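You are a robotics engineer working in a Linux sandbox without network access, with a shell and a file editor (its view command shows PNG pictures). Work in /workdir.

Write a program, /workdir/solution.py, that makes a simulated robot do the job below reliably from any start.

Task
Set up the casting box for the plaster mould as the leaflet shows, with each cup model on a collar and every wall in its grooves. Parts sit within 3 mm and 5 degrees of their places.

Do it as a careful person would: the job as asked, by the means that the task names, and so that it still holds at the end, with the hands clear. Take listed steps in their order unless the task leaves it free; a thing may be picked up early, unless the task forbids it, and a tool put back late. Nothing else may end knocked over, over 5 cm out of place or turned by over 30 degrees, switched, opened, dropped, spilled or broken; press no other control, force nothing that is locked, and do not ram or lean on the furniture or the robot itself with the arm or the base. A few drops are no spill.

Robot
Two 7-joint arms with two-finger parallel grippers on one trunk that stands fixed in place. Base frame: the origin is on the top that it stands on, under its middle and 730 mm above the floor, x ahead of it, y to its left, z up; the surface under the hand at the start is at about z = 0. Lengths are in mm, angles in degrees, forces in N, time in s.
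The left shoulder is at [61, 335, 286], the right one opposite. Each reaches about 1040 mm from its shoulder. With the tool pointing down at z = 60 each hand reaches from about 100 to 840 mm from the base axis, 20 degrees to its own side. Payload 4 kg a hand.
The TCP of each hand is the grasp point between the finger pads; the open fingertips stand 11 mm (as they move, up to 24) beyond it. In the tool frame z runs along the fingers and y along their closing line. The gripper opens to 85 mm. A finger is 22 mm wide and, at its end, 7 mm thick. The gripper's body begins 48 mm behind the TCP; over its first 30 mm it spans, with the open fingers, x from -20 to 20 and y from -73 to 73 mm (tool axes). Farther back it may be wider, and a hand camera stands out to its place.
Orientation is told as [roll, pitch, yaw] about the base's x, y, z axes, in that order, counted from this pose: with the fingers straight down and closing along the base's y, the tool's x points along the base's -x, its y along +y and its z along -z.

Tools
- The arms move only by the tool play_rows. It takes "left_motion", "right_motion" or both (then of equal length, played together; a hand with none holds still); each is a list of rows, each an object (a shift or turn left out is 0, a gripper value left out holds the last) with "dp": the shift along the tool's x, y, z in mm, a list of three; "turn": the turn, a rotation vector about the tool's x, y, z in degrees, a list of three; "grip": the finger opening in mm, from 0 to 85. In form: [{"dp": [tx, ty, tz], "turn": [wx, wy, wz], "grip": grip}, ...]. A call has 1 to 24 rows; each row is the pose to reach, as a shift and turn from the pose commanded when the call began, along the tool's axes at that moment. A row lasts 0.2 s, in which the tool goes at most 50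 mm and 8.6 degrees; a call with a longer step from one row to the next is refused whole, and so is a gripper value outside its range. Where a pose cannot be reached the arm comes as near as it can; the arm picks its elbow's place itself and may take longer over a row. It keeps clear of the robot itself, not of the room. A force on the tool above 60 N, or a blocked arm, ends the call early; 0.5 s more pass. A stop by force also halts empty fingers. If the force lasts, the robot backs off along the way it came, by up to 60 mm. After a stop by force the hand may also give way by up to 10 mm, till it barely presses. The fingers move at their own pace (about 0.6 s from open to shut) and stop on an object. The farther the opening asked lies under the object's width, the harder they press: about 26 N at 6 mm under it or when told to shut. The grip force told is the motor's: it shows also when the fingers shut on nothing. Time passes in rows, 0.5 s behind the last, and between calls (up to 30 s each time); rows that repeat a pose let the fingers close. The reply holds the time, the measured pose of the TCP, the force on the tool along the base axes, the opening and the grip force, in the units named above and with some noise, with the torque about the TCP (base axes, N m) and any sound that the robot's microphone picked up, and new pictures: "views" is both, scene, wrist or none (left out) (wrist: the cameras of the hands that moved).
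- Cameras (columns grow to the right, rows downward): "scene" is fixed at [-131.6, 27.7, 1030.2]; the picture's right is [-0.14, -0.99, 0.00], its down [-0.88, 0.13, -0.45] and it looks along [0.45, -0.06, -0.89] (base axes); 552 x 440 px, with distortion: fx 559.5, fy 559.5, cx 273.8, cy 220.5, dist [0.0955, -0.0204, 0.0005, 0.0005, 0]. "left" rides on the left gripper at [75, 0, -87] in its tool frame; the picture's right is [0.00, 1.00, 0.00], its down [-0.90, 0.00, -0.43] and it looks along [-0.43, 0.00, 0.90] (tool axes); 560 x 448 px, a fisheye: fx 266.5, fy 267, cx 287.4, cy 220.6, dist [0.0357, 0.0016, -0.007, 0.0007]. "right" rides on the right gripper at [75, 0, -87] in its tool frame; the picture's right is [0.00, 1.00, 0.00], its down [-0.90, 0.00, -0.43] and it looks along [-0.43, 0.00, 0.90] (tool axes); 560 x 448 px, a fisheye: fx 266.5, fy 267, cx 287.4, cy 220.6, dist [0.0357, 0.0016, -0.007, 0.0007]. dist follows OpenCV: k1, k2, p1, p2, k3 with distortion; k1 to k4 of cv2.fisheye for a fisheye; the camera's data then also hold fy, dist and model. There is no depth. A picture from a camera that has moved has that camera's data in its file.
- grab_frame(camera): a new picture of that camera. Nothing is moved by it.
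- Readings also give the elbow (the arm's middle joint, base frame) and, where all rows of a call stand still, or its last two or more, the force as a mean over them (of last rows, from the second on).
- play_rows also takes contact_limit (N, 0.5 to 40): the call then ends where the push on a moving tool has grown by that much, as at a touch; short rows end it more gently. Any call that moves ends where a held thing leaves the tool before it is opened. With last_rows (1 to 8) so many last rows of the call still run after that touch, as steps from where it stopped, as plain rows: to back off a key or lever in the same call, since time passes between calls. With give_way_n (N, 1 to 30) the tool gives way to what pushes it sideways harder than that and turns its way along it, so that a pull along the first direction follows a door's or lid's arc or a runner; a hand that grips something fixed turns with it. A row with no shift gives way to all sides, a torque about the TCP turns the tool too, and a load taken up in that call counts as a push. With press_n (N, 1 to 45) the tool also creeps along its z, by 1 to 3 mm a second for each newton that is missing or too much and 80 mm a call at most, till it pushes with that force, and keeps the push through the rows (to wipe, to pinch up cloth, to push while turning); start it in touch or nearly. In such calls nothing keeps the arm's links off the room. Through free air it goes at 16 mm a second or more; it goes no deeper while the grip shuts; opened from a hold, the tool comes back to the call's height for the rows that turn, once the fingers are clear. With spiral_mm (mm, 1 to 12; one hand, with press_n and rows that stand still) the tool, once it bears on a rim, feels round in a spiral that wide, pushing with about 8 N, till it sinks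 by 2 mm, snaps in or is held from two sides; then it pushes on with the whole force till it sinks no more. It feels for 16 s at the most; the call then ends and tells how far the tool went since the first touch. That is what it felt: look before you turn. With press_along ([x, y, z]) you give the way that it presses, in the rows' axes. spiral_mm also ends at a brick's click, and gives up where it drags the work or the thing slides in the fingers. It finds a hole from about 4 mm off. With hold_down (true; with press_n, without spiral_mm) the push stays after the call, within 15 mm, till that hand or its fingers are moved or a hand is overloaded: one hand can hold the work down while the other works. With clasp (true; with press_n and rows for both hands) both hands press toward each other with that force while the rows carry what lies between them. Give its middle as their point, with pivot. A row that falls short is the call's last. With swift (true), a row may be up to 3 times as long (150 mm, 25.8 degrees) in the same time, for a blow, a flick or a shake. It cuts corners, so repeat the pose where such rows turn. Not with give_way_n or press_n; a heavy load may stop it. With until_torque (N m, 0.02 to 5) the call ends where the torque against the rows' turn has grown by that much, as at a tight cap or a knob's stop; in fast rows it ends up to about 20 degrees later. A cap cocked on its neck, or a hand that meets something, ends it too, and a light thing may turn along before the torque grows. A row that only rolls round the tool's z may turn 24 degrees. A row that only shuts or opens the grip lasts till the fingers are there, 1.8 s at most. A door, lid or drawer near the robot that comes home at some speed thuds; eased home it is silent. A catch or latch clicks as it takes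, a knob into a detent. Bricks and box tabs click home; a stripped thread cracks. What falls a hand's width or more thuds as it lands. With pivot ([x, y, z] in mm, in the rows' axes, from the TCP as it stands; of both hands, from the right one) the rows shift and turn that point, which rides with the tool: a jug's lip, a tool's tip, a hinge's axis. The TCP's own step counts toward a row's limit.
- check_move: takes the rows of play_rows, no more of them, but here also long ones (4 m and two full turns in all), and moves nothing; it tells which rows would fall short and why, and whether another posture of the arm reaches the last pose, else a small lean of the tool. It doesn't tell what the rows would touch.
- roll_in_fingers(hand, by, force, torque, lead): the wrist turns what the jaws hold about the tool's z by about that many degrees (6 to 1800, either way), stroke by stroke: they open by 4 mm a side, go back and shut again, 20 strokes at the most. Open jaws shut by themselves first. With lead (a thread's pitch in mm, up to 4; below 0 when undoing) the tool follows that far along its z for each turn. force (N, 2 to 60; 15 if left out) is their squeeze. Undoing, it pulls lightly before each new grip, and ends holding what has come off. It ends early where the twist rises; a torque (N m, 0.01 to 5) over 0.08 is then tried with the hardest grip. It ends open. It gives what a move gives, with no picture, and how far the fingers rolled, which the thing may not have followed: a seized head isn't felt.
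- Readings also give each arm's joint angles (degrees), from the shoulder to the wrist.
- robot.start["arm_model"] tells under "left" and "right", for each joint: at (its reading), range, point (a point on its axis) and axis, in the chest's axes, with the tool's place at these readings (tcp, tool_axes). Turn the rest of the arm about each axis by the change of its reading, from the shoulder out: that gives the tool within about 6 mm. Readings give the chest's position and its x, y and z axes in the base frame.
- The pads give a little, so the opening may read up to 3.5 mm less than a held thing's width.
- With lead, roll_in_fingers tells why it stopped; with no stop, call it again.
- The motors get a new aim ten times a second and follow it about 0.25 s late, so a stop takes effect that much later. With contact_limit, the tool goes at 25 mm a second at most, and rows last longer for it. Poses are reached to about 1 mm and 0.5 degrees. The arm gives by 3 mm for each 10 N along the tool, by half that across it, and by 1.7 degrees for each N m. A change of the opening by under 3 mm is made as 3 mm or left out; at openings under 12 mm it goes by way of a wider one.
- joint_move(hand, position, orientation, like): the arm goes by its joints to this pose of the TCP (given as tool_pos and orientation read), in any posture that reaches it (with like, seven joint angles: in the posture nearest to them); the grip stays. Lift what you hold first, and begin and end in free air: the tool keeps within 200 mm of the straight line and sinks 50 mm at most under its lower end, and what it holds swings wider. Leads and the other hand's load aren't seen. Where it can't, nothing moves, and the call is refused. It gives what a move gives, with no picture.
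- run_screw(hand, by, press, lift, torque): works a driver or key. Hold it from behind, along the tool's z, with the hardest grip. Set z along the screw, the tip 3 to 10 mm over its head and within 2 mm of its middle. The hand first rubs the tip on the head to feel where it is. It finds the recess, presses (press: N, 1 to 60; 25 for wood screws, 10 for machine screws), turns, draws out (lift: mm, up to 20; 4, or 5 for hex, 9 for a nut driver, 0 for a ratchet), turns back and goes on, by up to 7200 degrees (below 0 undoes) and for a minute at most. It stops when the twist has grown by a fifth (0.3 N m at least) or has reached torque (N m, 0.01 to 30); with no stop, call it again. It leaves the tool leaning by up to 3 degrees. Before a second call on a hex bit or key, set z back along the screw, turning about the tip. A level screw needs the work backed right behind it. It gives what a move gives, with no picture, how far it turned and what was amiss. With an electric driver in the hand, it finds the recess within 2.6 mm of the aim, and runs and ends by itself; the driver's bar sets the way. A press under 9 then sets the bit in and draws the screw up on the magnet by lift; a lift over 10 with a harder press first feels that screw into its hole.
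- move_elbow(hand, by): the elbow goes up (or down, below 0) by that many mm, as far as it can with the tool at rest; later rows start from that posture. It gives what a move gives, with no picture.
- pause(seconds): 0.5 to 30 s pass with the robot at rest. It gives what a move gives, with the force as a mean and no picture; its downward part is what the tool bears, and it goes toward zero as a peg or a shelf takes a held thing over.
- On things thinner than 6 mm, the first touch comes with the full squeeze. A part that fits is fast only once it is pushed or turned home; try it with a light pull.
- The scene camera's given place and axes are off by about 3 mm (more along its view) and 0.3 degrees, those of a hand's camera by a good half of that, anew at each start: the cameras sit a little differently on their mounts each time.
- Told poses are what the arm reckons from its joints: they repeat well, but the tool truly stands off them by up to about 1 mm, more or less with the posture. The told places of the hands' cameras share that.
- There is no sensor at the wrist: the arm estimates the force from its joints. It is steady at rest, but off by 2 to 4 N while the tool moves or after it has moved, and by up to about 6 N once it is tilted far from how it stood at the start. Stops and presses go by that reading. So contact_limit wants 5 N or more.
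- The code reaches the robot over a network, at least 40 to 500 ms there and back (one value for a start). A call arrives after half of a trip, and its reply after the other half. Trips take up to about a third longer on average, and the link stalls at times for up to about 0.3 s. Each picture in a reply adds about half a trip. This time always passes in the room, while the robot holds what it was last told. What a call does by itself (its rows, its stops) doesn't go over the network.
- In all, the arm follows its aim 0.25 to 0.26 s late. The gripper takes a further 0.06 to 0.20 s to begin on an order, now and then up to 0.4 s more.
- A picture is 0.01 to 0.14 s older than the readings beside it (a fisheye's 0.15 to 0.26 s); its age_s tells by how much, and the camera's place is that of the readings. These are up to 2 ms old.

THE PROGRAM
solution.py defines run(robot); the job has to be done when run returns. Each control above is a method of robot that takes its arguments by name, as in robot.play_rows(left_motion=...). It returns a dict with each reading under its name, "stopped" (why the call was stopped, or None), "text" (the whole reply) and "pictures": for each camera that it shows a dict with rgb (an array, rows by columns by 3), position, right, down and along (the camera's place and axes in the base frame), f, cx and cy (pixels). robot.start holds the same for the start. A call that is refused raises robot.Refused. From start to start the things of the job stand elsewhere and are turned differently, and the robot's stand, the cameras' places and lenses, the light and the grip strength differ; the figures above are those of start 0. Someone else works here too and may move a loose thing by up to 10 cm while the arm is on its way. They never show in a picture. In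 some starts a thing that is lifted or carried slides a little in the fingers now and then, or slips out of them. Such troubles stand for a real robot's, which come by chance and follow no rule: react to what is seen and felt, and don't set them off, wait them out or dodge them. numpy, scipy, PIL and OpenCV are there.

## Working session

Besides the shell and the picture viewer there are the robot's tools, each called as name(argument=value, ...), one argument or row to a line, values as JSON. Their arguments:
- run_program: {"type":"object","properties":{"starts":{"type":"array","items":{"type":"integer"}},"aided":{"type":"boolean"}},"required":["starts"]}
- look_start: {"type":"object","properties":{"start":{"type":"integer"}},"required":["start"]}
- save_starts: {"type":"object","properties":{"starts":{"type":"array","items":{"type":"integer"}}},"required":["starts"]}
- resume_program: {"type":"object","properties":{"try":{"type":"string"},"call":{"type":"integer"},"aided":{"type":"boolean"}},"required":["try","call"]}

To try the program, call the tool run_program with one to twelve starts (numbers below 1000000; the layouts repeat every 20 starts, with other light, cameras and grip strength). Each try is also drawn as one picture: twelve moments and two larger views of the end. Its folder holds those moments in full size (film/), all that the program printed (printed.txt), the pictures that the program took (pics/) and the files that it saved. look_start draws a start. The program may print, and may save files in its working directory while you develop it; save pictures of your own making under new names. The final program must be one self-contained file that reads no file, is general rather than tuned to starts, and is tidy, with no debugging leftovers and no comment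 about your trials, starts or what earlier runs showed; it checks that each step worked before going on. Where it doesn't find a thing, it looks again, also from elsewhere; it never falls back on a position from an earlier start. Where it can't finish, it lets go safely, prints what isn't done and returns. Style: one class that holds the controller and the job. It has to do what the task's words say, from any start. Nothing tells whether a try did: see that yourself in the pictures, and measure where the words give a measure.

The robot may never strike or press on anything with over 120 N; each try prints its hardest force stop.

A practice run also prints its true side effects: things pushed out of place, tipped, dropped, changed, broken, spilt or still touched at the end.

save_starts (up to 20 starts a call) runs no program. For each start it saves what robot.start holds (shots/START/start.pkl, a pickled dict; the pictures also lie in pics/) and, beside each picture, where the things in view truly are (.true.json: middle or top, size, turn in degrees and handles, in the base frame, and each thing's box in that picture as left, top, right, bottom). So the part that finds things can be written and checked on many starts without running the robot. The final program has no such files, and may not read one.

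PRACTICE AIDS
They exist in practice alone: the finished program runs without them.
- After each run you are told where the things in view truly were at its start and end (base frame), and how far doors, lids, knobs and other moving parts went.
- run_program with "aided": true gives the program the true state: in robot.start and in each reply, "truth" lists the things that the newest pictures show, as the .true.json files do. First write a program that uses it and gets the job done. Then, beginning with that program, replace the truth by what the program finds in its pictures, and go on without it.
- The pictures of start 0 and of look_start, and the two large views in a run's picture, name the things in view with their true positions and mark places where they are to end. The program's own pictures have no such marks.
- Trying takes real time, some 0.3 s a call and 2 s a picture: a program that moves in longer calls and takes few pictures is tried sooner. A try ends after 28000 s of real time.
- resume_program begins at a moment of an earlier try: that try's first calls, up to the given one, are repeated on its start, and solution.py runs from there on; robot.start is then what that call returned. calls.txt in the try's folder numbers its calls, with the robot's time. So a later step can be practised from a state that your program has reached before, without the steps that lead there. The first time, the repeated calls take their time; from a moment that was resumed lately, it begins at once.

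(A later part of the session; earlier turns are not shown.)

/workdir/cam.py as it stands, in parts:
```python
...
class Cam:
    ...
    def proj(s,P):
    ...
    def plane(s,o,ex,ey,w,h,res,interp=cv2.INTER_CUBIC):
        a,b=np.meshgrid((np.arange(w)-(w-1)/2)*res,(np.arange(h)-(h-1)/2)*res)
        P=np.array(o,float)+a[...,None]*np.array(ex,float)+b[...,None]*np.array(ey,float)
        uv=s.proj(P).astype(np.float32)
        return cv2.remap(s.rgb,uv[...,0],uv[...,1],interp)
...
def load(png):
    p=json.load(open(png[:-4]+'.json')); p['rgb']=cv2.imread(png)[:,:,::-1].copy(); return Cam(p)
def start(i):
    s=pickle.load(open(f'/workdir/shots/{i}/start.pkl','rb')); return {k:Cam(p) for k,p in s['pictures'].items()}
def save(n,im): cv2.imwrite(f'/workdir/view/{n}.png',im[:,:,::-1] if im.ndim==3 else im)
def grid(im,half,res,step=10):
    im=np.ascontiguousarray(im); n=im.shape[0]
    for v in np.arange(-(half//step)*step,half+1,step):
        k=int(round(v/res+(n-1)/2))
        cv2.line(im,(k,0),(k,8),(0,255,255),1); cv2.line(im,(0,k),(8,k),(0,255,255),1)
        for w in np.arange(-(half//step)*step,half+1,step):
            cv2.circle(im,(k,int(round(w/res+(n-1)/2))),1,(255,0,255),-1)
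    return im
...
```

run_program(
  starts=[18],
)

```text
start 18: the program ran to its end; ended at 348 s after 209 calls; force stops 0; side effects: none; picture: runs/008_start18/film.png
truly, at the start (base frame, mm): casting base middle [267.0, 51.0, 36.0], turned -47.0 degrees; model collar middle [264.0, -179.0, 19.0], turned -78.0 degrees; cup model middle [316.0, -359.0, 38.0], turned -19.0 degrees; model collar middle [201.0, -261.0, 16.0], turned -176.0 degrees; cup model middle [392.0, -351.0, 32.0], turned 38.0 degrees; corner post middle [348.0, -166.0, 68.0], turned -97.0 degrees; corner post middle [349.0, -251.0, 68.0], turned -92.0 degrees; corner post middle [433.0, -165.0, 68.0], turned 3.0 degrees; corner post middle [434.0, -250.0, 68.0], turned 8.0 degrees; long wall middle [429.0, 319.0, 66.0], turned -89.0 degrees; long wall middle [369.0, 319.0, 66.0], turned -89.0 degrees; short wall middle [309.0, 318.0, 66.0], turned -89.0 degrees; short wall middle [249.0, 318.0, 66.0], turned -89.0 degrees; tie bar middle [461.0, 140.0, 19.0], turned -91.0 degrees; tie bar middle [447.0, -61.0, 19.0], turned 90.0 degrees; mould board middle [357.0, 29.0, 6.0], turned -89.0 degrees
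truly, at the end (base frame, mm): casting base middle [267.0, 51.0, 36.0], turned -47.0 degrees; model collar middle [264.0, -179.0, 19.0], turned -78.0 degrees; cup model middle [316.0, -358.0, 38.0], turned -19.0 degrees; model collar middle [201.0, -261.0, 16.0], turned -176.0 degrees; cup model middle [392.0, -351.0, 32.0], turned 38.0 degrees; corner post middle [349.0, -166.0, 68.0], turned -97.0 degrees; corner post middle [349.0, -251.0, 68.0], turned -92.0 degrees; corner post middle [433.0, -165.0, 68.0], turned 3.0 degrees; corner post middle [434.0, -250.0, 68.0], turned 8.0 degrees; long wall middle [429.0, 319.0, 66.0], turned -89.0 degrees; long wall middle [369.0, 319.0, 66.0], turned -89.0 degrees; short wall middle [309.0, 318.0, 66.0], turned -89.0 degrees; short wall middle [249.0, 318.0, 66.0], turned -89.0 degrees; tie bar middle [461.0, 140.0, 19.0], turned -91.0 degrees; tie bar middle [447.0, -61.0, 19.0], turned 90.0 degrees; leaflet middle [625.0, 15.0, 133.0], turned -90.0 degrees
collar 78.2 [264.1, -179.2, 36.3] [-0.1, 0.1, -45.0] F [-1.1, -1.8, -1.2] g 56.0 37.0 [35, 28, 0, 141, 0, 9, 98]
collar 82.7 [263.4, -179.5, 230.6] [-0.1, 0.1, -45.0] F [2.3, -1.2, -2.8] g 56.0 37.2 [33, -1, -2, 123, 0, 58, 99]
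post 132.8 [348.0, -165.9, 112.1] [0.0, 0.2, -7.2] F [-0.4, -2.1, 0.2] g 25.9 38.7 [28, 21, 0, 123, 0, 35, 143]
post 136.5 [347.4, -166.2, 230.6] [0.0, 0.1, -7.2] F [0.9, -2.8, -1.8] g 25.9 38.6 [27, 8, -2, 112, 0, 59, 143]
red 189.3 [315.7, -359.3, 40.4] [0.0, -0.2, -60.1] F [0.8, -0.7, -2.2] g 48.0 38.9 [-3, 27, 4, 141, -10, 11, 137]
red 193.5 [315.4, -359.4, 230.0] [0.0, -0.2, -60.0] F [2.5, -2.0, -2.7] g 48.0 38.7 [6, -1, 13, 123, 0, 57, 125]
grey 250.1 [392.1, -351.0, 37.5] [0.2, 0.1, -179.8] F [1.6, -0.9, -2.3] g 47.7 38.9 [-3, 32, 0, 127, 0, 20, 4]
grey 254.4 [391.5, -350.9, 230.4] [0.1, 0.1, -179.8] F [1.3, 0.3, -1.9] g 47.7 39.5 [-3, 8, 0, 112, 0, 58, 3]
bar 309.0 [446.7, -61.1, 39.3] [-0.1, -0.1, -90.0] F [1.9, 0.5, 0.2] g 16.0 28.0 [33, 42, -1, 100, 2, 37, 53]
bar 313.2 [446.7, -61.3, 230.3] [-0.2, -0.1, -90.0] F [1.9, -2.0, -0.3] g 16.0 27.7 [33, 25, -2, 87, 1, 66, 54]
```

```bash
cd /workdir && cat >> cam.py <<'E'
def logs(d):
    L=pickle.load(open(d+'/log.pkl','rb'))
    return [(l.get('tag',''),h,Cam(p),l) for l in L for h,p in l['pictures'].items()]
def sheet(ims,n,name='a'):
    H=max(i.shape[0] for i in ims); W=max(i.shape[1] for i in ims); out=[]
    for i in ims:
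        b=np.zeros((H,W,3),np.uint8); b[:i.shape[0],:i.shape[1]]=i; out.append(b)
    while len(out)%n: out.append(out[0]*0)
    save(name,np.vstack([np.hstack(out[i:i+n]) for i in range(0,len(out),n)]))
E
python3 -c "
from cam import *
L=logs('runs/008_start18'); ims=[]
for k in ('side','under','side2'):
  for n in ('collar','post','red','grey','bar'):
    t,h,c,l=[x for x in L if x[0]==n+' '+k][0]
    p=np.array(l['right_tool_pos'])+[0,0,-40 if n=='post' and k!='under' else -5]
    half=60 if n in('post',) else 80 if n=='bar' else 40
    if n=='post' and k=='under': p+=[0,52,-74]; half=30
    ims.append(grid(c.plane(p,(-1,0,0),(0,0,-1),400,400,half/200),half,half/200,10))
sheet(ims,5)
"
```

```text
(no output)
```

View /workdir/view/a.png

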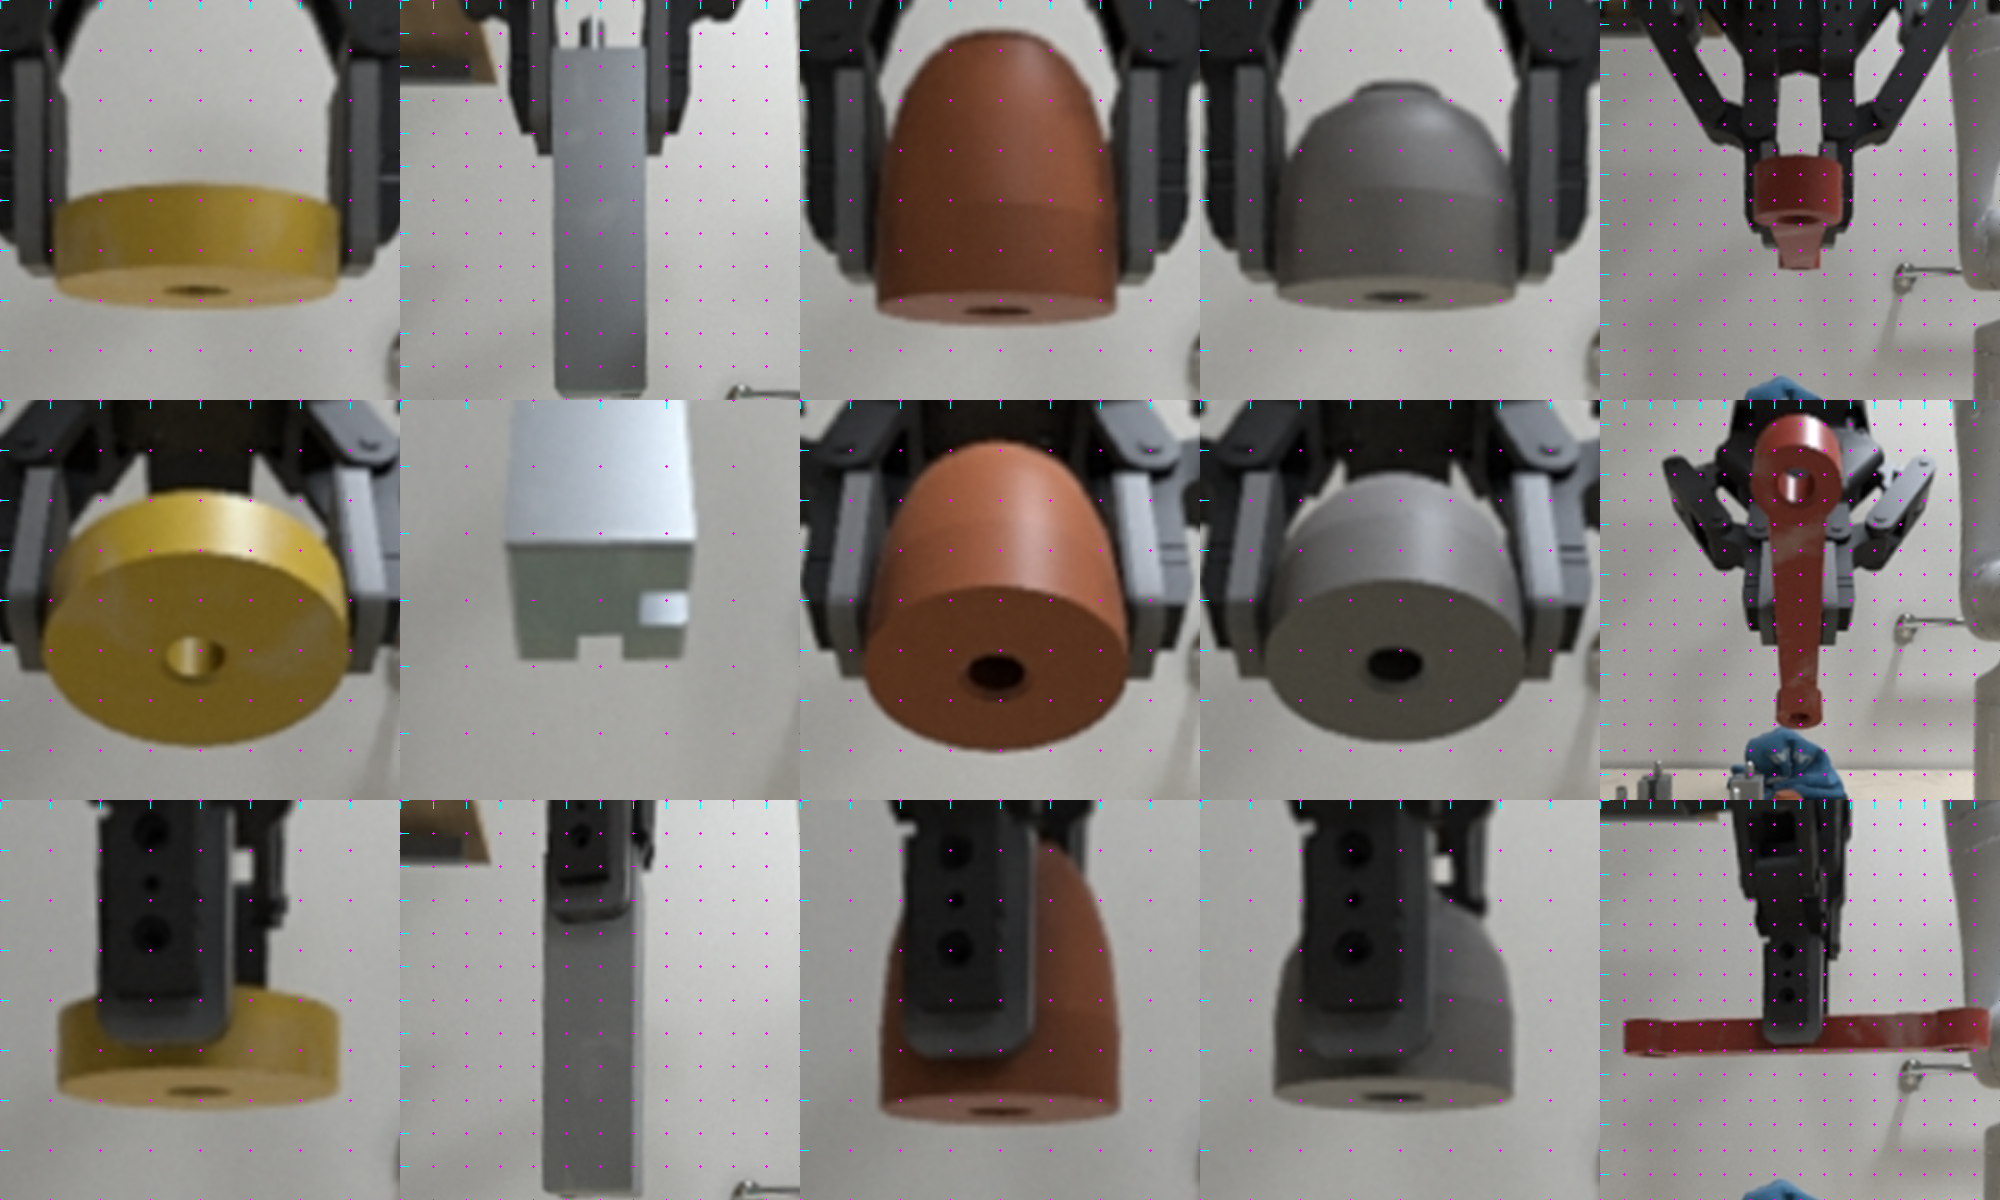

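```bash
cd /workdir && python3 -c "
from cam import *
L=logs('runs/008_start18'); ims=[]
B=[x[2] for x in L if x[0]=='base']
a=np.radians(-47); ex=np.array([np.cos(a),np.sin(a),0]); ey=np.array([-np.sin(a),np.cos(a),0]); o=np.array([267,51,31.])
def zoom(c,P,half):
    d=P-c.p; d/=np.linalg.norm(d); r=np.cross(d,[0,0,1]); r/=np.linalg.norm(r); dn=np.cross(d,r)
    return grid(c.plane(P,r,dn,330,330,half/165),half,half/165,10)
for i,(u,v,z,half) in ((1,(-98,60,0,25)),(1,(98,60,0,25)),(4,(98,-60,0,25)),(5,(-98,60,0,25)),(6,(-98,60,0,25)),(6,(-38,0,14,25)),(5,(38,0,14,25)),(1,(38,0,14,25)),(4,(-38,0,14,25)),(6,(-125,87,-9,25)),(5,(125,87,-9,25)),(5,(98,60,0,25))):
    ims.append(zoom(B[i],o+u*ex+v*ey+[0,0,z],half))
for n in ('collar','post','red','grey','bar'):
    c=[x for x in L if x[0]==n+' back'][0][2]; ims.append(cv2.resize(c.rgb[60:400,120:460],(330,330)))
c=[x for x in L if x[0]=='post high'][0][2];ims.append(cv2.resize(c.rgb[60:400,120:460],(330,330)))
sheet(ims,6)
"
```

```text
(no output)
```

View /workdir/view/a.png

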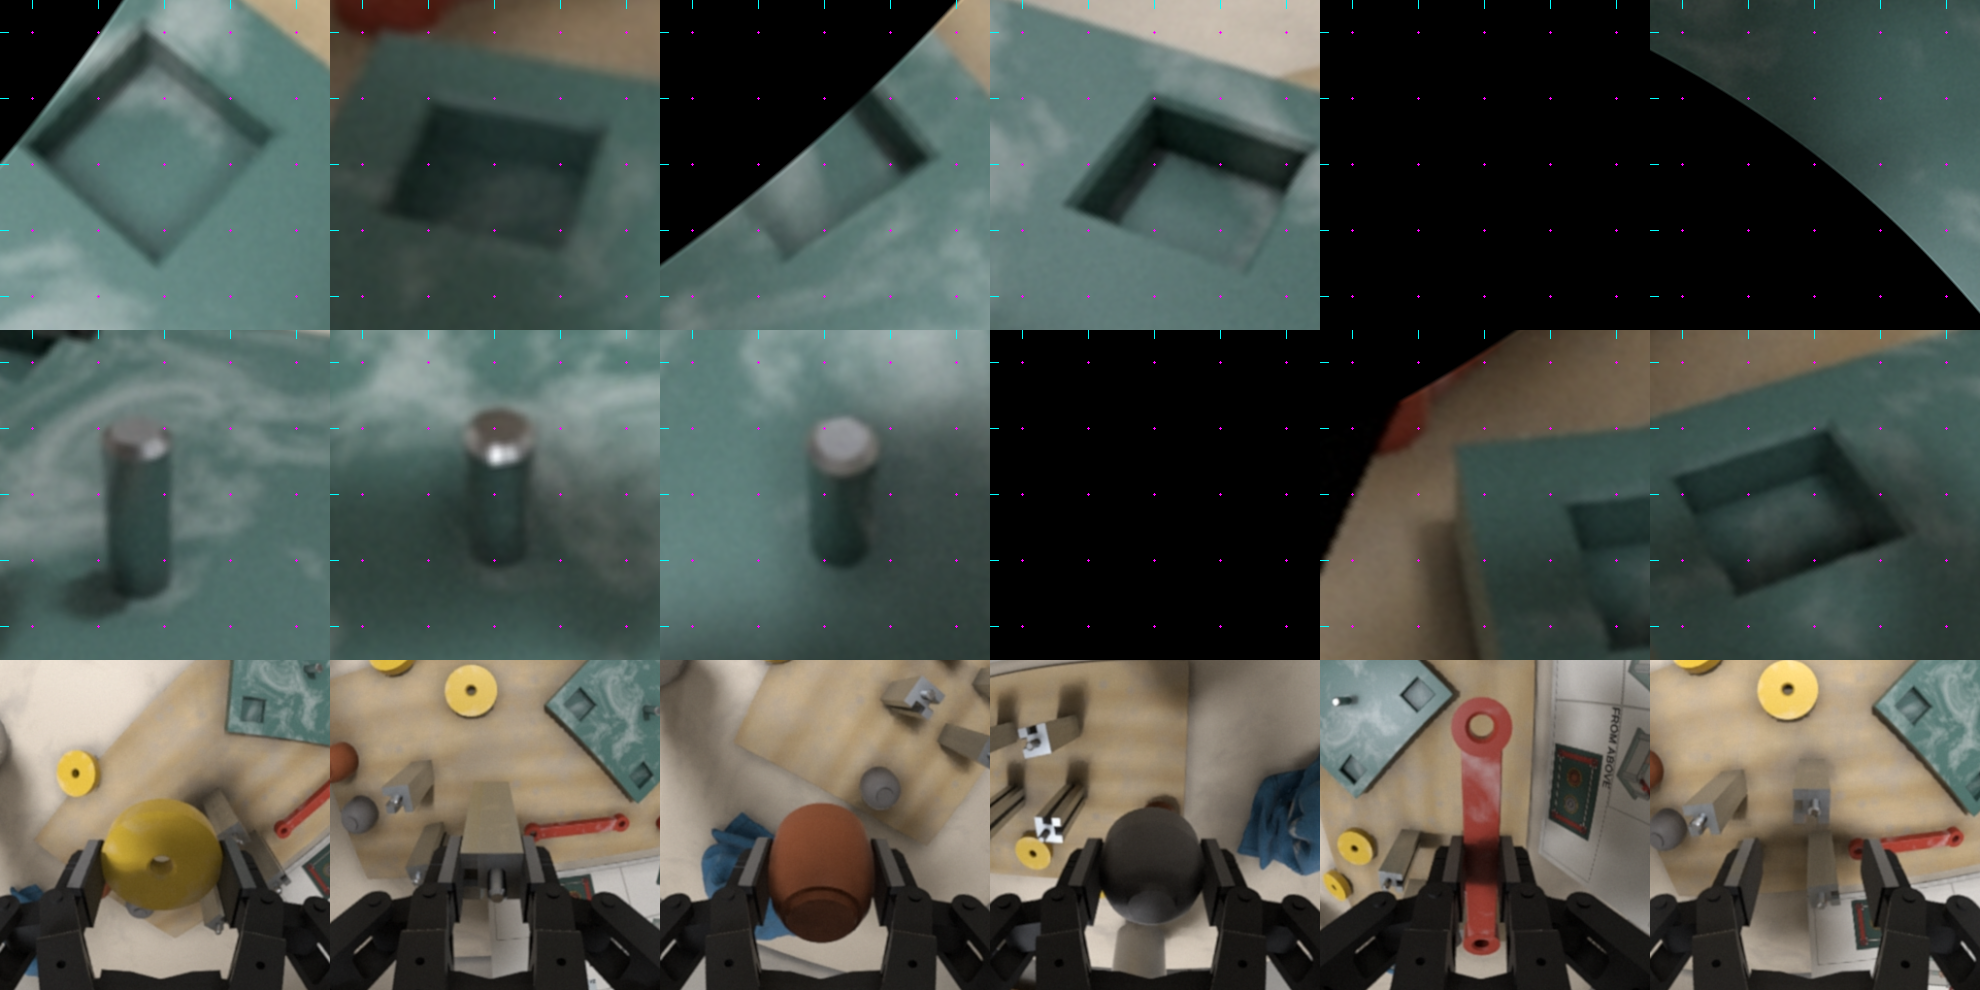

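```bash
cd /workdir && cat >> cam.py <<'E'
def truth(i):
    T={}
    for cam in ['scene','left','right']:
        for t in json.load(open(f'/workdir/shots/{i}/pics/000_{cam}.true.json'))['things']: T[(t['name'],tuple(t['centre']))]=t
    return list(T.values())
E
python3 -c "
from cam import *
ims=[]
for i in range(20):
    C=start(i); T=truth(i); b=[t for t in T if t['name']=='casting base'][0]
    w=[t for t in T if t['name']=='long wall']; w=max(w,key=lambda t:t['centre'][0])['centre']
    a=np.radians(b['yaw']); o=np.array(b['centre'][:2]+[32.])
    c=min((C['left'],C['right']),key=lambda c:np.linalg.norm(c.proj(o)-[280,150]))
    A=c.plane(o,(np.cos(a),np.sin(a),0),(np.sin(a),-np.cos(a),0),260,180,1.0)
    cv2.putText(A,f'{i} {b[\"yaw\"]}',(3,15),0,0.5,(255,255,0),1)
    up=np.array([0.5,0,0.866]); p=np.array([w[0]+93,w[1]-400,5])+up*45
    B=C['right'].plane(p,(0,-1,0),-up,130,180,1.0)
    ims.append(np.hstack([A,B]))
sheet(ims,5)
"
```

```text
(no output)
```

View /workdir/view/a.png

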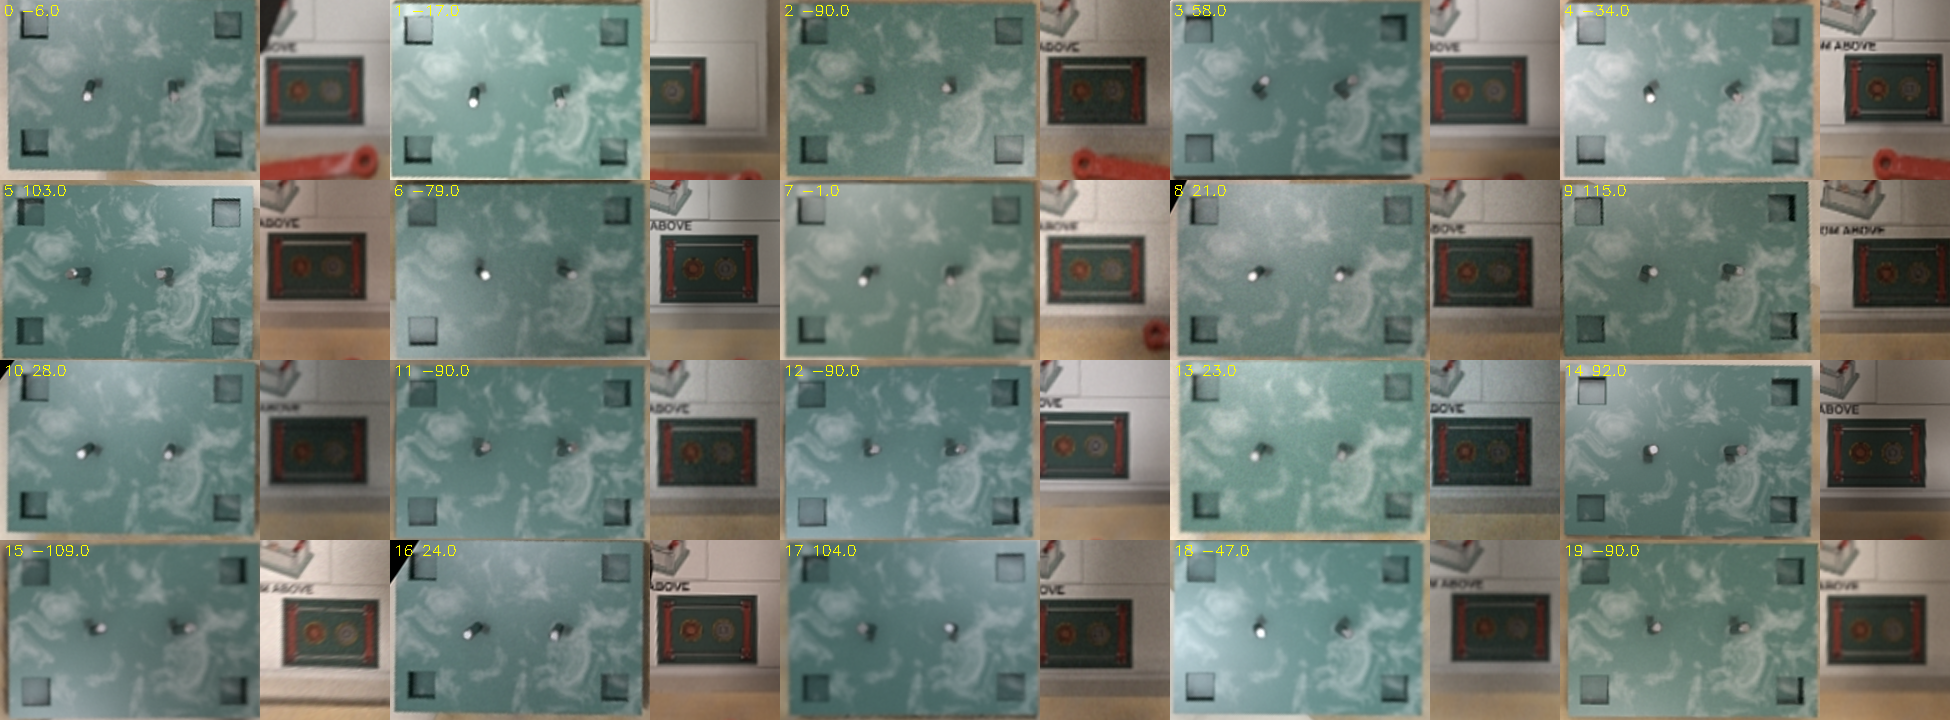

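```bash
mkdir -p /workdir/src && cd /workdir && cat > src/a_geometry.py <<'E'
"""Sets up the casting box: collars, cup models, corner posts, walls and tie bars, in the leaflet's order.

Every part is found by fitting a model of its edges to the pictures of the hand cameras. Poses are 4 x 4
matrices; lengths are in mm and angles in degrees. A part's frame lies in the middle of its underside.
"""
from functools import lru_cache
from itertools import product
from types import SimpleNamespace as Record

import cv2
import numpy as np
from scipy.ndimage import gaussian_filter1d
from scipy.spatial import ConvexHull
from scipy.spatial.transform import Rotation

HANDS = ("left", "right")
UP = np.array([0.0, 0.0, 1.0])
TOOL_DOWN = np.diag([-1.0, 1.0, -1.0, 1.0])


# ---------------------------------------------------------------- poses and convex solids

def shift(x=0.0, y=0.0, z=0.0):
    pose = np.eye(4)
    pose[:3, 3] = x, y, z
    return pose


def turn(x=0.0, y=0.0, z=0.0):
    """The pose of a rotation vector."""
    pose = np.eye(4)
    pose[:3, :3] = cv2.Rodrigues(np.radians([x, y, z]))[0]
    return pose


def inverse(pose):
    result = np.eye(4)
    result[:3, :3] = pose[:3, :3].T
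    result[:3, 3] = -pose[:3, :3].T @ pose[:3, 3]
    return result


def carry(pose, points):
    return np.asarray(points, float) @ pose[:3, :3].T + pose[:3, 3]


def rotation_of(pose):
    return Rotation.from_matrix(pose[:3, :3]).as_rotvec(degrees=True)


def nudged(pose, step):
    """The pose after a shift and a turn along its own axes."""
    return pose @ shift(*step[:3]) @ turn(*step[3:])


def step_between(start, end):
    relative = inverse(start) @ end
    return np.r_[relative[:3, 3], rotation_of(relative)]


def between(start, end, share):
    return nudged(start, share * step_between(start, end))


def unit(vectors):
    return vectors / (np.linalg.norm(vectors, axis=-1, keepdims=True) + 1e-12)


def tilt_of(pose):
    return np.degrees(np.arccos(np.clip(pose[2, 2], -1, 1)))


def yaw_of(pose):
    return np.degrees(np.arctan2(pose[1, 0], pose[0, 0]))


def solid(corners):
    """The convex body round some points, as planes whose normals point outward."""
    corners = np.asarray(corners, float)
    planes = np.unique(ConvexHull(corners).equations.round(5), axis=0)
    middle = (corners.min(0) + corners.max(0)) / 2
    return Record(corners=corners, normals=planes[:, :3], offsets=planes[:, 3], middle=middle,
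                  radius=np.linalg.norm(corners - middle, axis=1).max())


def box(xs, ys, zs):
    return solid(list(product(xs, ys, zs)))


def revolved(profile, x=0.0, y=0.0):
    angles = np.radians(np.arange(0, 360, 22.5))
    return solid([(x + r * np.cos(a), y + r * np.sin(a), z) for r, z in profile for a in angles])


def gap(body, points):
    """How far the points lie outside the solid; never too much, and below 0 inside it."""
    return (points @ body.normals.T + body.offsets).max(axis=-1)


def crosses(body, points, eye, margin):
    """Which sight lines from the points to the eye pass through the solid, grown by the margin."""
    height = points @ body.normals.T + body.offsets - margin
    rise = (eye - points) @ body.normals.T
    share = -height / np.where(np.abs(rise) < 1e-9, 1e-9, rise)
    enters = np.where(rise < -1e-9, share, 0.0).max(axis=1)
    leaves = np.where(rise >= -1e-9, share, 1.0).min(axis=1)
    return np.maximum(enters, 0.0) < np.minimum(leaves, 1.0)


def skin(body, spacing):
    """Points spread over the surface of a solid."""
    low, high = body.corners.min(0), body.corners.max(0)
    axes = [np.linspace(a, b, int((b - a) / spacing) + 2) for a, b in zip(low, high)]
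    points = np.stack(np.meshgrid(*axes), -1).reshape(-1, 3)
    heights = points @ body.normals.T + body.offsets
    depth = heights.max(axis=1)
    points = points - depth[:, None] * body.normals[heights.argmax(axis=1)]
    keep = (np.abs(depth) < 0.55 * spacing) & (gap(body, points) < 0.5)
    return np.vstack([body.corners, points[keep]])


def clearance(points, obstacles, enough=30.0):
    """The least distance from the points to the (pose, solid) obstacles, up to what is enough."""
    low, high = points.min(0), points.max(0)
    least = enough
    for pose, body in obstacles:
        middle = carry(pose, body.middle)
        if np.linalg.norm(middle - np.clip(middle, low, high)) < body.radius + least:
            near = points[((points - middle) ** 2).sum(axis=1) < (body.radius + least) ** 2]
            if len(near):
                least = min(least, gap(body, carry(inverse(pose), near)).min())
    return least

E
cat > src/b_shapes.py <<'E'

# ---------------------------------------------------------------- the parts and the hand

BOARD = Record(length=900.0, width=330.0, top=12.0)
BASE = Record(length=250.0, width=174.0, top=20.0, floor=8.0, socket=28.6, socket_x=98.0, socket_y=60.0,
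              pin_x=41.0, pin_radius=4.8, pin_top=48.0)
COLLAR = Record(radius=28.0, height=14.0, hole=5.3)
POST = Record(half=13.0, height=100.0, groove=4.7, groove_depth=7.0, pin=-2.0, pin_radius=4.0, pin_top=111.0)
WALL = Record(long=182.0, short=106.0, thickness=6.0, height=84.0)
BAR = Record(hole_x=62.0, hole=4.6, end=11.5, height=13.0, half=8.0, shaft_height=11.0)
RED_PROFILE = ((24, 0), (24, 16), (23, 24), (21, 32), (18.5, 40), (15, 47), (13, 48), (13, 51))
GREY_PROFILE = ((24, 0), (24, 16), (23, 22), (20.5, 28), (16.5, 33), (12, 36), (9, 37), (9, 40))


def line(start, end, spacing):
    """Samples of a straight edge, as rows of place and direction; its very ends are left out."""
    start, end = np.array(start, float), np.array(end, float)
    length = np.linalg.norm(end - start)
    trim = min(1.5, length / 3) / length
    shares = np.linspace(trim, 1 - trim, max(2, round(length / spacing)))[:, None]
    return np.hstack([start + shares * (end - start), np.tile((end - start) / length, (len(shares), 1))])


def loop(corners, z, spacing):
    return np.vstack([line((*a, z), (*b, z), spacing) for a, b in zip(corners, corners[1:] + corners[:1])])


def rectangle(half_x, half_y, x=0.0, y=0.0):
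    return [(x - half_x, y - half_y), (x + half_x, y - half_y), (x + half_x, y + half_y), (x - half_x, y + half_y)]


def circle(radius, z, count, x=0.0, y=0.0):
    angles = np.linspace(0, 2 * np.pi, count, endpoint=False)
    cos, sin = np.cos(angles), np.sin(angles)
    return np.column_stack([x + radius * cos, y + radius * sin, z + 0 * cos, -sin, cos, 0 * cos])


def uprights(corners, low, high, spacing):
    return np.vstack([line((*corner, low), (*corner, high), spacing) for corner in corners])


def flank(profile, spacing, x=0.0, y=0.0):
    """Samples of a turned surface, as rows of axis x, axis y, radius, height and the normal's two parts."""
    rows = []
    for (r0, z0), (r1, z1) in zip(profile, profile[1:]):
        length = np.hypot(r1 - r0, z1 - z0)
        count = max(1, round(length / spacing))
        rows += [(x, y, r0 + share * (r1 - r0), z0 + share * (z1 - z0), (z1 - z0) / length, (r0 - r1) / length)
                 for share in (np.arange(count) + 0.5) / count]
    return np.array(rows)


def shape(solids, edges, flanks=(), round_=False):
    return Record(solids=solids, edges=np.vstack(edges), flanks=np.vstack([np.zeros((0, 6)), *flanks]), round=round_,
                  skin=np.vstack([skin(body, max(5.0, body.radius / 20)) for body in solids]))


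def board_shape():
    x, y = BOARD.length / 2, BOARD.width / 2
    return shape([box((-x, x), (-y, y), (0, BOARD.top))], [loop(rectangle(x, y), BOARD.top, 12)])


def base_shape():
    x, y = BASE.length / 2, BASE.width / 2
    pin = ((BASE.pin_radius, BASE.top), (BASE.pin_radius, BASE.pin_top))
    edges = [loop(rectangle(x, y), BASE.top, 3), loop(rectangle(x, y), 0, 8)]
    edges += [loop(rectangle(BASE.socket / 2, BASE.socket / 2, a * BASE.socket_x, b * BASE.socket_y), BASE.top, 4)
              for a, b in product((-1, 1), repeat=2)]
    edges += [circle(BASE.pin_radius, BASE.pin_top - 1, 12, a * BASE.pin_x) for a in (-1, 1)]
    return shape([box((-x, x), (-y, y), (0, BASE.top))] + [revolved(pin, a * BASE.pin_x) for a in (-1, 1)],
                 edges, [flank(pin, 4, a * BASE.pin_x) for a in (-1, 1)])


def collar_shape():
    profile = ((COLLAR.radius, 0), (COLLAR.radius, COLLAR.height))
    edges = [circle(COLLAR.radius, z, 72) for z in (0, COLLAR.height)] + [circle(COLLAR.hole, COLLAR.height, 20)]
    return shape([revolved(profile)], edges, [flank(profile, 3)], round_=True)


def cup_shape(profile):
    edges = [circle(*profile[0], 60), circle(*profile[-1], 36)]
    return shape([revolved(profile)], edges, [flank(profile, 1.5)], round_=True)


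def post_shape():
    """The grooves lie in the faces toward +x and +y."""
    h, g, d = POST.half, POST.groove, POST.half - POST.groove_depth
    top = [(-h, -h), (h, -h), (h, -g), (d, -g), (d, g), (h, g), (h, h), (g, h), (g, d), (-g, d), (-g, h), (-h, h)]
    pin = ((POST.pin_radius, POST.height), (POST.pin_radius, POST.pin_top))
    edges = [loop(top, POST.height, 1.8), loop(rectangle(h, h), 0, 2), uprights(rectangle(h, h), 0, POST.height, 4),
             circle(POST.pin_radius, POST.pin_top - 1, 10, POST.pin, POST.pin)]
    return shape([box((-h, h), (-h, h), (0, POST.height)), revolved(pin, POST.pin, POST.pin)],
                 edges, [flank(pin, 3, POST.pin, POST.pin)])


def wall_shape(length):
    x, y = length / 2, WALL.thickness / 2
    ends = [line((a * x, -y, WALL.height), (a * x, y, WALL.height), 0.8) for a in (-1, 1)]
    edges = [loop(rectangle(x, y), WALL.height, 3), uprights(rectangle(x, y), 20, WALL.height, 4), *ends]
    return shape([box((-x, x), (-y, y), (0, WALL.height))], edges)


def bar_shape():
    end = ((BAR.end, 0), (BAR.end, BAR.height))
    x = BAR.hole_x - np.sqrt(BAR.end ** 2 - BAR.half ** 2)
    edges = [line((-x, y, z), (x, y, z), 3) for y in (-BAR.half, BAR.half) for z in (0, BAR.shaft_height)]
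    for side in (-BAR.hole_x, BAR.hole_x):
        rims = np.vstack([circle(BAR.end, z, 36, side) for z in (0, BAR.height)])
        edges += [rims[np.abs(rims[:, 0]) > x + 1], circle(BAR.hole, BAR.height, 20, side)]
    solids = [box((-x, x), (-BAR.half, BAR.half), (0, BAR.shaft_height))]
    return shape(solids + [revolved(end, side) for side in (-BAR.hole_x, BAR.hole_x)], edges)


def build_shapes():
    return {"board": board_shape(), "base": base_shape(), "collar": collar_shape(), "red cup": cup_shape(RED_PROFILE),
            "grey cup": cup_shape(GREY_PROFILE), "post": post_shape(), "long wall": wall_shape(WALL.long),
            "short wall": wall_shape(WALL.short), "tie bar": bar_shape()}


SHAPES = build_shapes()


def fingertip(opening):
    """How far the fingertips stand beyond the TCP; they swing on links."""
    return 11.0 + 0.95 * (np.sqrt(57.15 ** 2 - (opening / 2 - 4.9) ** 2) - 43.0)


@lru_cache(maxsize=None)
def hand_shape(opening):
    """The hand in the tool frame. Its camera sees the solids called jaws."""
    g, tip = opening / 2, fingertip(opening)
    elbow = (62.0 + 0.07 * (85 - opening), -87.0 + 0.27 * (85 - opening))
    links = [(g, tip - 38), (g + 14, tip - 36), (g + 33, tip - 47), (g + 33, tip - 57), (elbow[0] + 7, elbow[1]),
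             (elbow[0], elbow[1] - 8), (30, -92), (5, -78), (g, tip - 47)]
    jaws = [box((-20, 20), (-38, 38), (-102, -63))]
    for side in (-1, 1):
        jaws += [box((-11, 11), (side * g, side * (g + 7)), (tip - 40, tip)),
                 box((-10, 10), (side * (g + 6), side * (g + 14)), (tip - 42, tip - 7)),
                 solid([(x, side * y, z) for y, z in links for x in (-19.5, 19.5)])]
    body = [revolved(((39, -100), (42, -250))), box((58, 94), (-16, 16), (-116, -84)),
            box((30, 62), (-6, 6), (-128, -100)), box((-59, -35), (-22, 22), (-122, -84)),
            box((30, 80), (-48, 48), (-170, -140))]
    return Record(jaws=jaws, skin=np.vstack([skin(b, 6.0) for b in jaws] + [skin(b, 12.0) for b in body]))

E
cat > src/c_vision.py <<'E'

# ---------------------------------------------------------------- pictures

CHANNELS = np.array([[0.33, 0.34, 0.33], [1.0, -1.0, 0.0], [0.5, 0.5, -1.0]], np.float32)
FIELD = np.radians(59.0)


def make_view(picture, hand, tool, opening, mount):
    """A hand camera's picture. The mount is the correction of the camera's told place, and is shared."""
    told = np.eye(4)
    u, _, vt = np.linalg.svd(np.column_stack([picture["right"], picture["down"], picture["along"]]))
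    told[:3, :3], told[:3, 3] = u @ vt, picture["position"]
    rgb = np.asarray(picture["rgb"], np.float32)
    return Record(hand=hand, tool=tool, opening=opening, told=told, mount=mount, rgb=rgb, channels=rgb @ CHANNELS.T,
                  focal=np.array([picture["f"], picture["fy"]]), centre=np.array([picture["cx"], picture["cy"]]),
                  lens=np.asarray(picture["dist"], float)[:4])


def camera_of(view):
    return view.told @ view.mount


def project(view, points):
    """The pixels of points in a fisheye picture, and which of them lie in its field."""
    local = carry(inverse(camera_of(view)), points)
    across = np.hypot(local[..., 0], local[..., 1]) + 1e-9
    angle = np.arctan2(across, local[..., 2])
    radius = angle * np.polyval([*view.lens[::-1], 1.0], angle ** 2)
    pixels = local[..., :2] * (radius / across)[..., None] * view.focal + view.centre
    size = np.array(view.rgb.shape[1::-1])
    return pixels, (angle < FIELD) & (pixels > 3).all(axis=-1) & (pixels < size - 4).all(axis=-1)


def sample(image, pixels):
    pixels = pixels.astype(np.float32)
    return cv2.remap(image, pixels[..., 0], pixels[..., 1], cv2.INTER_LINEAR, borderMode=cv2.BORDER_REPLICATE)


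def unblocked(view, points, blockers, margin):
    """Which points are not hidden by the (pose, solid) blockers."""
    eye = camera_of(view)[:3, 3]
    free = np.ones(len(points), bool)
    rays = unit(points - eye)
    for pose, body in blockers:
        toward = carry(pose, body.middle) - eye
        near = free & (np.linalg.norm(np.cross(rays, toward), axis=1) < body.radius + abs(margin))
        if near.any():
            back = inverse(pose)
            free[near] = ~crosses(body, carry(back, points[near]), carry(back, eye), margin)
    return free


def jaws_of(view):
    return [(view.tool, body) for body in hand_shape(round(view.opening)).jaws]


def outline(form, eye):
    """Points on a shape's edges and contours as seen from the eye, and their directions across them."""
    points = form.edges[:, :3]
    across = unit(np.cross(form.edges[:, 3:], points - eye))
    x, y, radius, z, outward, upward = form.flanks.T
    distance = np.hypot(eye[0] - x, eye[1] - y) + 1e-9
    cos = (outward * radius - upward * (eye[2] - z)) / (outward * distance + 1e-9)
    seen = np.abs(cos) < 0.98
    for side in (-1, 1):
        angle = np.arctan2(eye[1] - y, eye[0] - x) + side * np.arccos(np.clip(cos, -1, 1))
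        c, s = np.cos(angle), np.sin(angle)
        points = np.vstack([points, np.column_stack([x + radius * c, y + radius * s, z])[seen]])
        across = np.vstack([across, np.column_stack([outward * c, outward * s, upward])[seen]])
    return points, across


def find_edges(view, form, pose, blockers, reach):
    """Looks across each visible piece of a shape's outline, up to reach pixels, for steps of colour.

    Gives the outline's points, how their pixels move across the outline per mm, and the offsets and weights of the
    three best steps at each.
    """
    eye = camera_of(view)[:3, 3]
    points, across = outline(form, carry(inverse(pose), eye))
    points, across = carry(pose, points), across @ pose[:3, :3].T
    seen = project(view, points)[1]
    seen[seen] = unblocked(view, points[seen], [(pose, body) for body in form.solids], -0.35)
    seen[seen] = unblocked(view, points[seen], jaws_of(view) + blockers, 1.5)
    points, across = points[seen], across[seen]
    if not len(points):
        return Record(points=points, slopes=points, offsets=points, weights=points)
    pixels = project(view, points)[0]
    along = unit(project(view, points + 0.1 * np.cross(across, unit(points - eye)))[0] - pixels)
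    normal = np.column_stack([-along[:, 1], along[:, 0]])
    slopes = across * ((project(view, points + 0.1 * across)[0] - pixels) * normal).sum(axis=1)[:, None] / 0.1
    steps = np.arange(-reach - 2, reach + 2.1, 0.5)
    track = pixels[:, None] + steps[None, :, None] * normal[:, None]
    colours = sum(sample(view.channels, track + side * along[:, None]) for side in (-1, 0, 1)) / 3
    change = np.linalg.norm(gaussian_filter1d(colours, 1.6, axis=1, order=1, mode="nearest"), axis=2) * 2
    before, here, after = change[:, :-2], change[:, 1:-1], change[:, 2:]
    peak = (here > before) & (here >= after) & (np.abs(steps[1:-1]) <= reach)
    offsets = steps[1:-1] + 0.25 * (before - after) / np.minimum(before - 2 * here + after, -1e-6)
    faint = 1.0 + 0.02 * colours[:, 1:-1, 0]
    weights = peak * here ** 2 / (here ** 2 + faint ** 2) * np.sqrt(here / (here.max(axis=1, keepdims=True) + 1e-6))
    best = np.argsort(-weights, axis=1)[:, :3]
    return Record(points=points, slopes=slopes, offsets=np.take_along_axis(offsets, best, 1),
                  weights=np.take_along_axis(weights, best, 1))


def jacobian(edges, frame):
    """How the edges move in the picture when their points are nudged along the axes of a frame."""
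    slopes = edges.slopes @ frame[:3, :3]
    return np.hstack([slopes, np.radians(np.cross(carry(inverse(frame), edges.points), slopes))])


def matches(offsets, weights, predicted, tolerance):
    """For each point the step that agrees best with its predicted offset, and how well it does."""
    agreement = weights * np.exp(-0.5 * ((offsets - predicted[..., None]) / tolerance) ** 2)
    best = agreement.argmax(axis=-1)[..., None]
    chosen = np.take_along_axis(np.broadcast_to(offsets, agreement.shape), best, -1)
    return chosen[..., 0], np.take_along_axis(agreement, best, -1)[..., 0]


def solve(rows, offsets, weights, step, prior, spread, tolerances):
    """Robust least squares for the step that takes the edges to the steps of colour, held by a prior."""
    stiffness = np.diag(1.0 / np.asarray(spread, float) ** 2)
    for tolerance in tolerances:
        for _ in range(3):
            chosen, trust = matches(offsets, weights, rows @ step, tolerance)
            weighted = rows.T * trust / max(1.0, tolerance ** 2)
            step = np.linalg.solve(weighted @ rows + stiffness, weighted @ chosen + stiffness @ prior)
    return step


def fit(kind, guess, sights, spread, search=0.0):
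    """Fits a part to pictures, and tells how much of its visible outline the pictures bear out.

    A sight is a view, the frame that the part is fixed in, and what may hide it. The spread says how far the guess
    may be off along its own axes; search is how many mm sideways to try first.
    """
    form, pose = SHAPES[kind], guess
    scale = max(view.focal[0] / np.linalg.norm(carry(frame @ guess, form.solids[0].middle) - view.told[:3, 3])
                for view, frame, _ in sights)
    for stage, reach in enumerate((4 + min(26, round(1.3 * search * scale)), 4, 3)):
        found = [find_edges(view, form, frame @ pose, blockers, reach) for view, frame, blockers in sights]
        rows = np.vstack([jacobian(edges, frame @ pose) for edges, (_, frame, _) in zip(found, sights)])
        offsets, weights = np.vstack([e.offsets for e in found]), np.vstack([e.weights for e in found])
        if len(rows) < 12:
            return Record(pose=guess, support=0.0, count=len(rows))
        step = np.zeros(6)
        if stage == 0 and search:
            ticks = np.linspace(-search, search, 2 * int(min(8, search * scale / 1.5)) + 3)
            trials = np.array([(x, y, 0, 0, 0, 0) for x in ticks for y in ticks])
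            some = slice(None, None, 1 + len(rows) // 400)
            votes = matches(offsets[some], weights[some], trials @ rows[some].T, 1.8)[1].sum(axis=1)
            step = trials[votes.argmax()]
        step = solve(rows, offsets, weights, step, step_between(pose, guess), spread,
                     ((2.5, 1.8, 1.2), (1.5, 1.0, 0.8), (0.8, 0.7))[stage])
        pose = nudged(pose, step)
    return Record(pose=pose, support=matches(offsets, weights, rows @ step, 1.0)[1].mean(), count=len(rows))


def calibrate(views, pose, blockers):
    """Corrects the views' shared mount from pictures of the base taken all round, and gives the base's pose."""
    mount, guess = views[0].mount, pose
    for reach, tolerances in ((10, (5, 3.5, 2.5, 1.8)), (5, (2, 1.4, 1)), (3, (1, 0.8)), (3, (0.8, 0.8))):
        found = [find_edges(view, SHAPES["base"], pose, blockers, reach) for view in views]
        rows = np.vstack([np.hstack([jacobian(edges, pose), -jacobian(edges, camera_of(view))])
                          for edges, view in zip(found, views)])
        prior = np.r_[step_between(pose, guess), step_between(mount, np.eye(4))]
        step = solve(rows, np.vstack([e.offsets for e in found]), np.vstack([e.weights for e in found]), np.zeros(12),
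                     prior, (9, 9, 9, 2, 2, 5, 1, 1, 1, 0.1, 0.1, 0.1), tolerances)
        pose = nudged(pose, step[:6])
        mount[:] = nudged(mount, step[6:])
    return pose

E
cat > dev.py <<'E'
import sys,pickle,glob,importlib.util,numpy as np,cv2
from cam import sheet,save,truth
np.set_printoptions(precision=2,suppress=True,linewidth=160)
def build(parts='abcdefgh'):
    src=''.join(open(f).read() for f in sorted(glob.glob('/workdir/src/*.py')) if f.split('/')[-1][0] in parts)
    import types; m=types.ModuleType('sol'); exec(compile(src,'sol','exec'),m.__dict__); return m
S=build()
def toolpose(l,h):
    T=np.eye(4); T[:3,:3]=S.Rotation.from_euler('xyz',l[h+'_orientation'],degrees=True).as_matrix(); T=T@S.TOOL_DOWN; T[:3,3]=l[h+'_tool_pos']; return T
def views(d,mounts=None):
    mounts=mounts or {h:np.eye(4) for h in S.HANDS}; out=[]
    for l in pickle.load(open(d+'/log.pkl','rb')):
        for h,p in l['pictures'].items():
            if h=='scene': continue
            v=S.make_view(p,h,toolpose(l,h),l[h+'_grip_width'],mounts[h]); v.tag=l.get('tag',''); v.l=l; out.append(v)
    return out
def overlay(v,items,z=3,pad=20,jaws=False,crop=True,gain=1):
    im=cv2.resize(np.clip(v.rgb*gain,0,255).astype(np.uint8),None,fx=z,fy=z,interpolation=cv2.INTER_CUBIC); allp=[]
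    for kind,pose,bl in items:
        e=S.find_edges(v,S.SHAPES[kind],pose,bl,3)
        if not len(e.points): continue
        px=S.project(v,e.points)[0]; ag=S.matches(e.offsets,e.weights,np.zeros(len(px)),1.0)[1]; allp.append(px)
        for p,a in zip(px,ag): cv2.circle(im,tuple(np.round(((p+.5)*z-.5)*8).astype(int)),8,(0,255,0) if a>0.4 else (255,0,255),-1,cv2.LINE_AA,3)
    if jaws:
        uv=np.stack(np.meshgrid(np.arange(0,560,1.),np.arange(0,448,1.)),-1).reshape(-1,2)
        a=(uv-v.centre)/v.focal; td=np.linalg.norm(a,axis=1)+1e-9; t=td.copy()
        for _ in range(9): t=td/np.polyval([*v.lens[::-1],1.0],t*t)
        P=S.carry(S.camera_of(v),300*np.column_stack([a/td[:,None]*np.sin(t)[:,None],np.cos(t)]))
        m=(~S.unblocked(v,P,S.jaws_of(v),0)).reshape(448,560).astype(np.uint8)
        cs,_=cv2.findContours(m,cv2.RETR_LIST,cv2.CHAIN_APPROX_NONE); cv2.drawContours(im,[c*z+z//2 for c in cs],-1,(0,255,255),1)
    if crop and allp:
        p=np.vstack(allp); lo=np.maximum(p.min(0)-pad,0).astype(int)*z; hi=(p.max(0)+pad).astype(int)*z; im=im[lo[1]:hi[1],lo[0]:hi[0]]
    return im
def at(x,y,z,yaw=0): return S.shift(x,y,z)@S.turn(z=yaw)
def desc(T): return f'{T[:3,3]} yaw {S.yaw_of(T):.2f} tilt {S.tilt_of(T):.2f}'
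E
cat > t1.py <<'E'
from dev import *
import time
V=views('runs/008_start18'); B=[v for v in V if v.tag=='base']
I=np.eye(4)
t=time.time(); T=S.calibrate(B,at(267,51,12,-47),[]); print(time.time()-t,desc(T),S.step_between(I,B[0].mount))
for v in B:
    r=S.fit('base',T,[(v,I,[])],(5,5,5,2,2,2),3); print(S.step_between(T,r.pose),round(r.support,2),r.count)
sheet([overlay(B[i],[('base',T,[])],2,crop=False,jaws=True) for i in (0,6)]+[overlay([v for v in V if v.tag==n][0],[],2,crop=False,jaws=True,gain=1.5)[448:] for n in ('post up','red up')],2)
E
python3 t1.py
```

```text
0.23372864723205566 [267.79  51.34  12.29] yaw -47.51 tilt 0.05 [ 0.59  3.44  3.37 -0.05  0.03 -0.1 ]
[ 0.13  0.05 -0.26  0.1   0.07  0.02] 0.82 395
[-0.02 -0.1   0.26  0.01 -0.   -0.  ] 0.8 315
[ 0.11  0.14 -0.04 -0.03 -0.08  0.02] 0.83 411
[-0.05 -0.03 -0.03 -0.04 -0.01 -0.02] 0.82 424
[ 0.18 -0.08 -0.07  0.02  0.01 -0.06] 0.85 277
[-0.24  0.01 -0.01  0.   -0.02  0.  ] 0.83 396
[-0.53  0.08  0.14  0.03 -0.07 -0.08] 0.8 238
```

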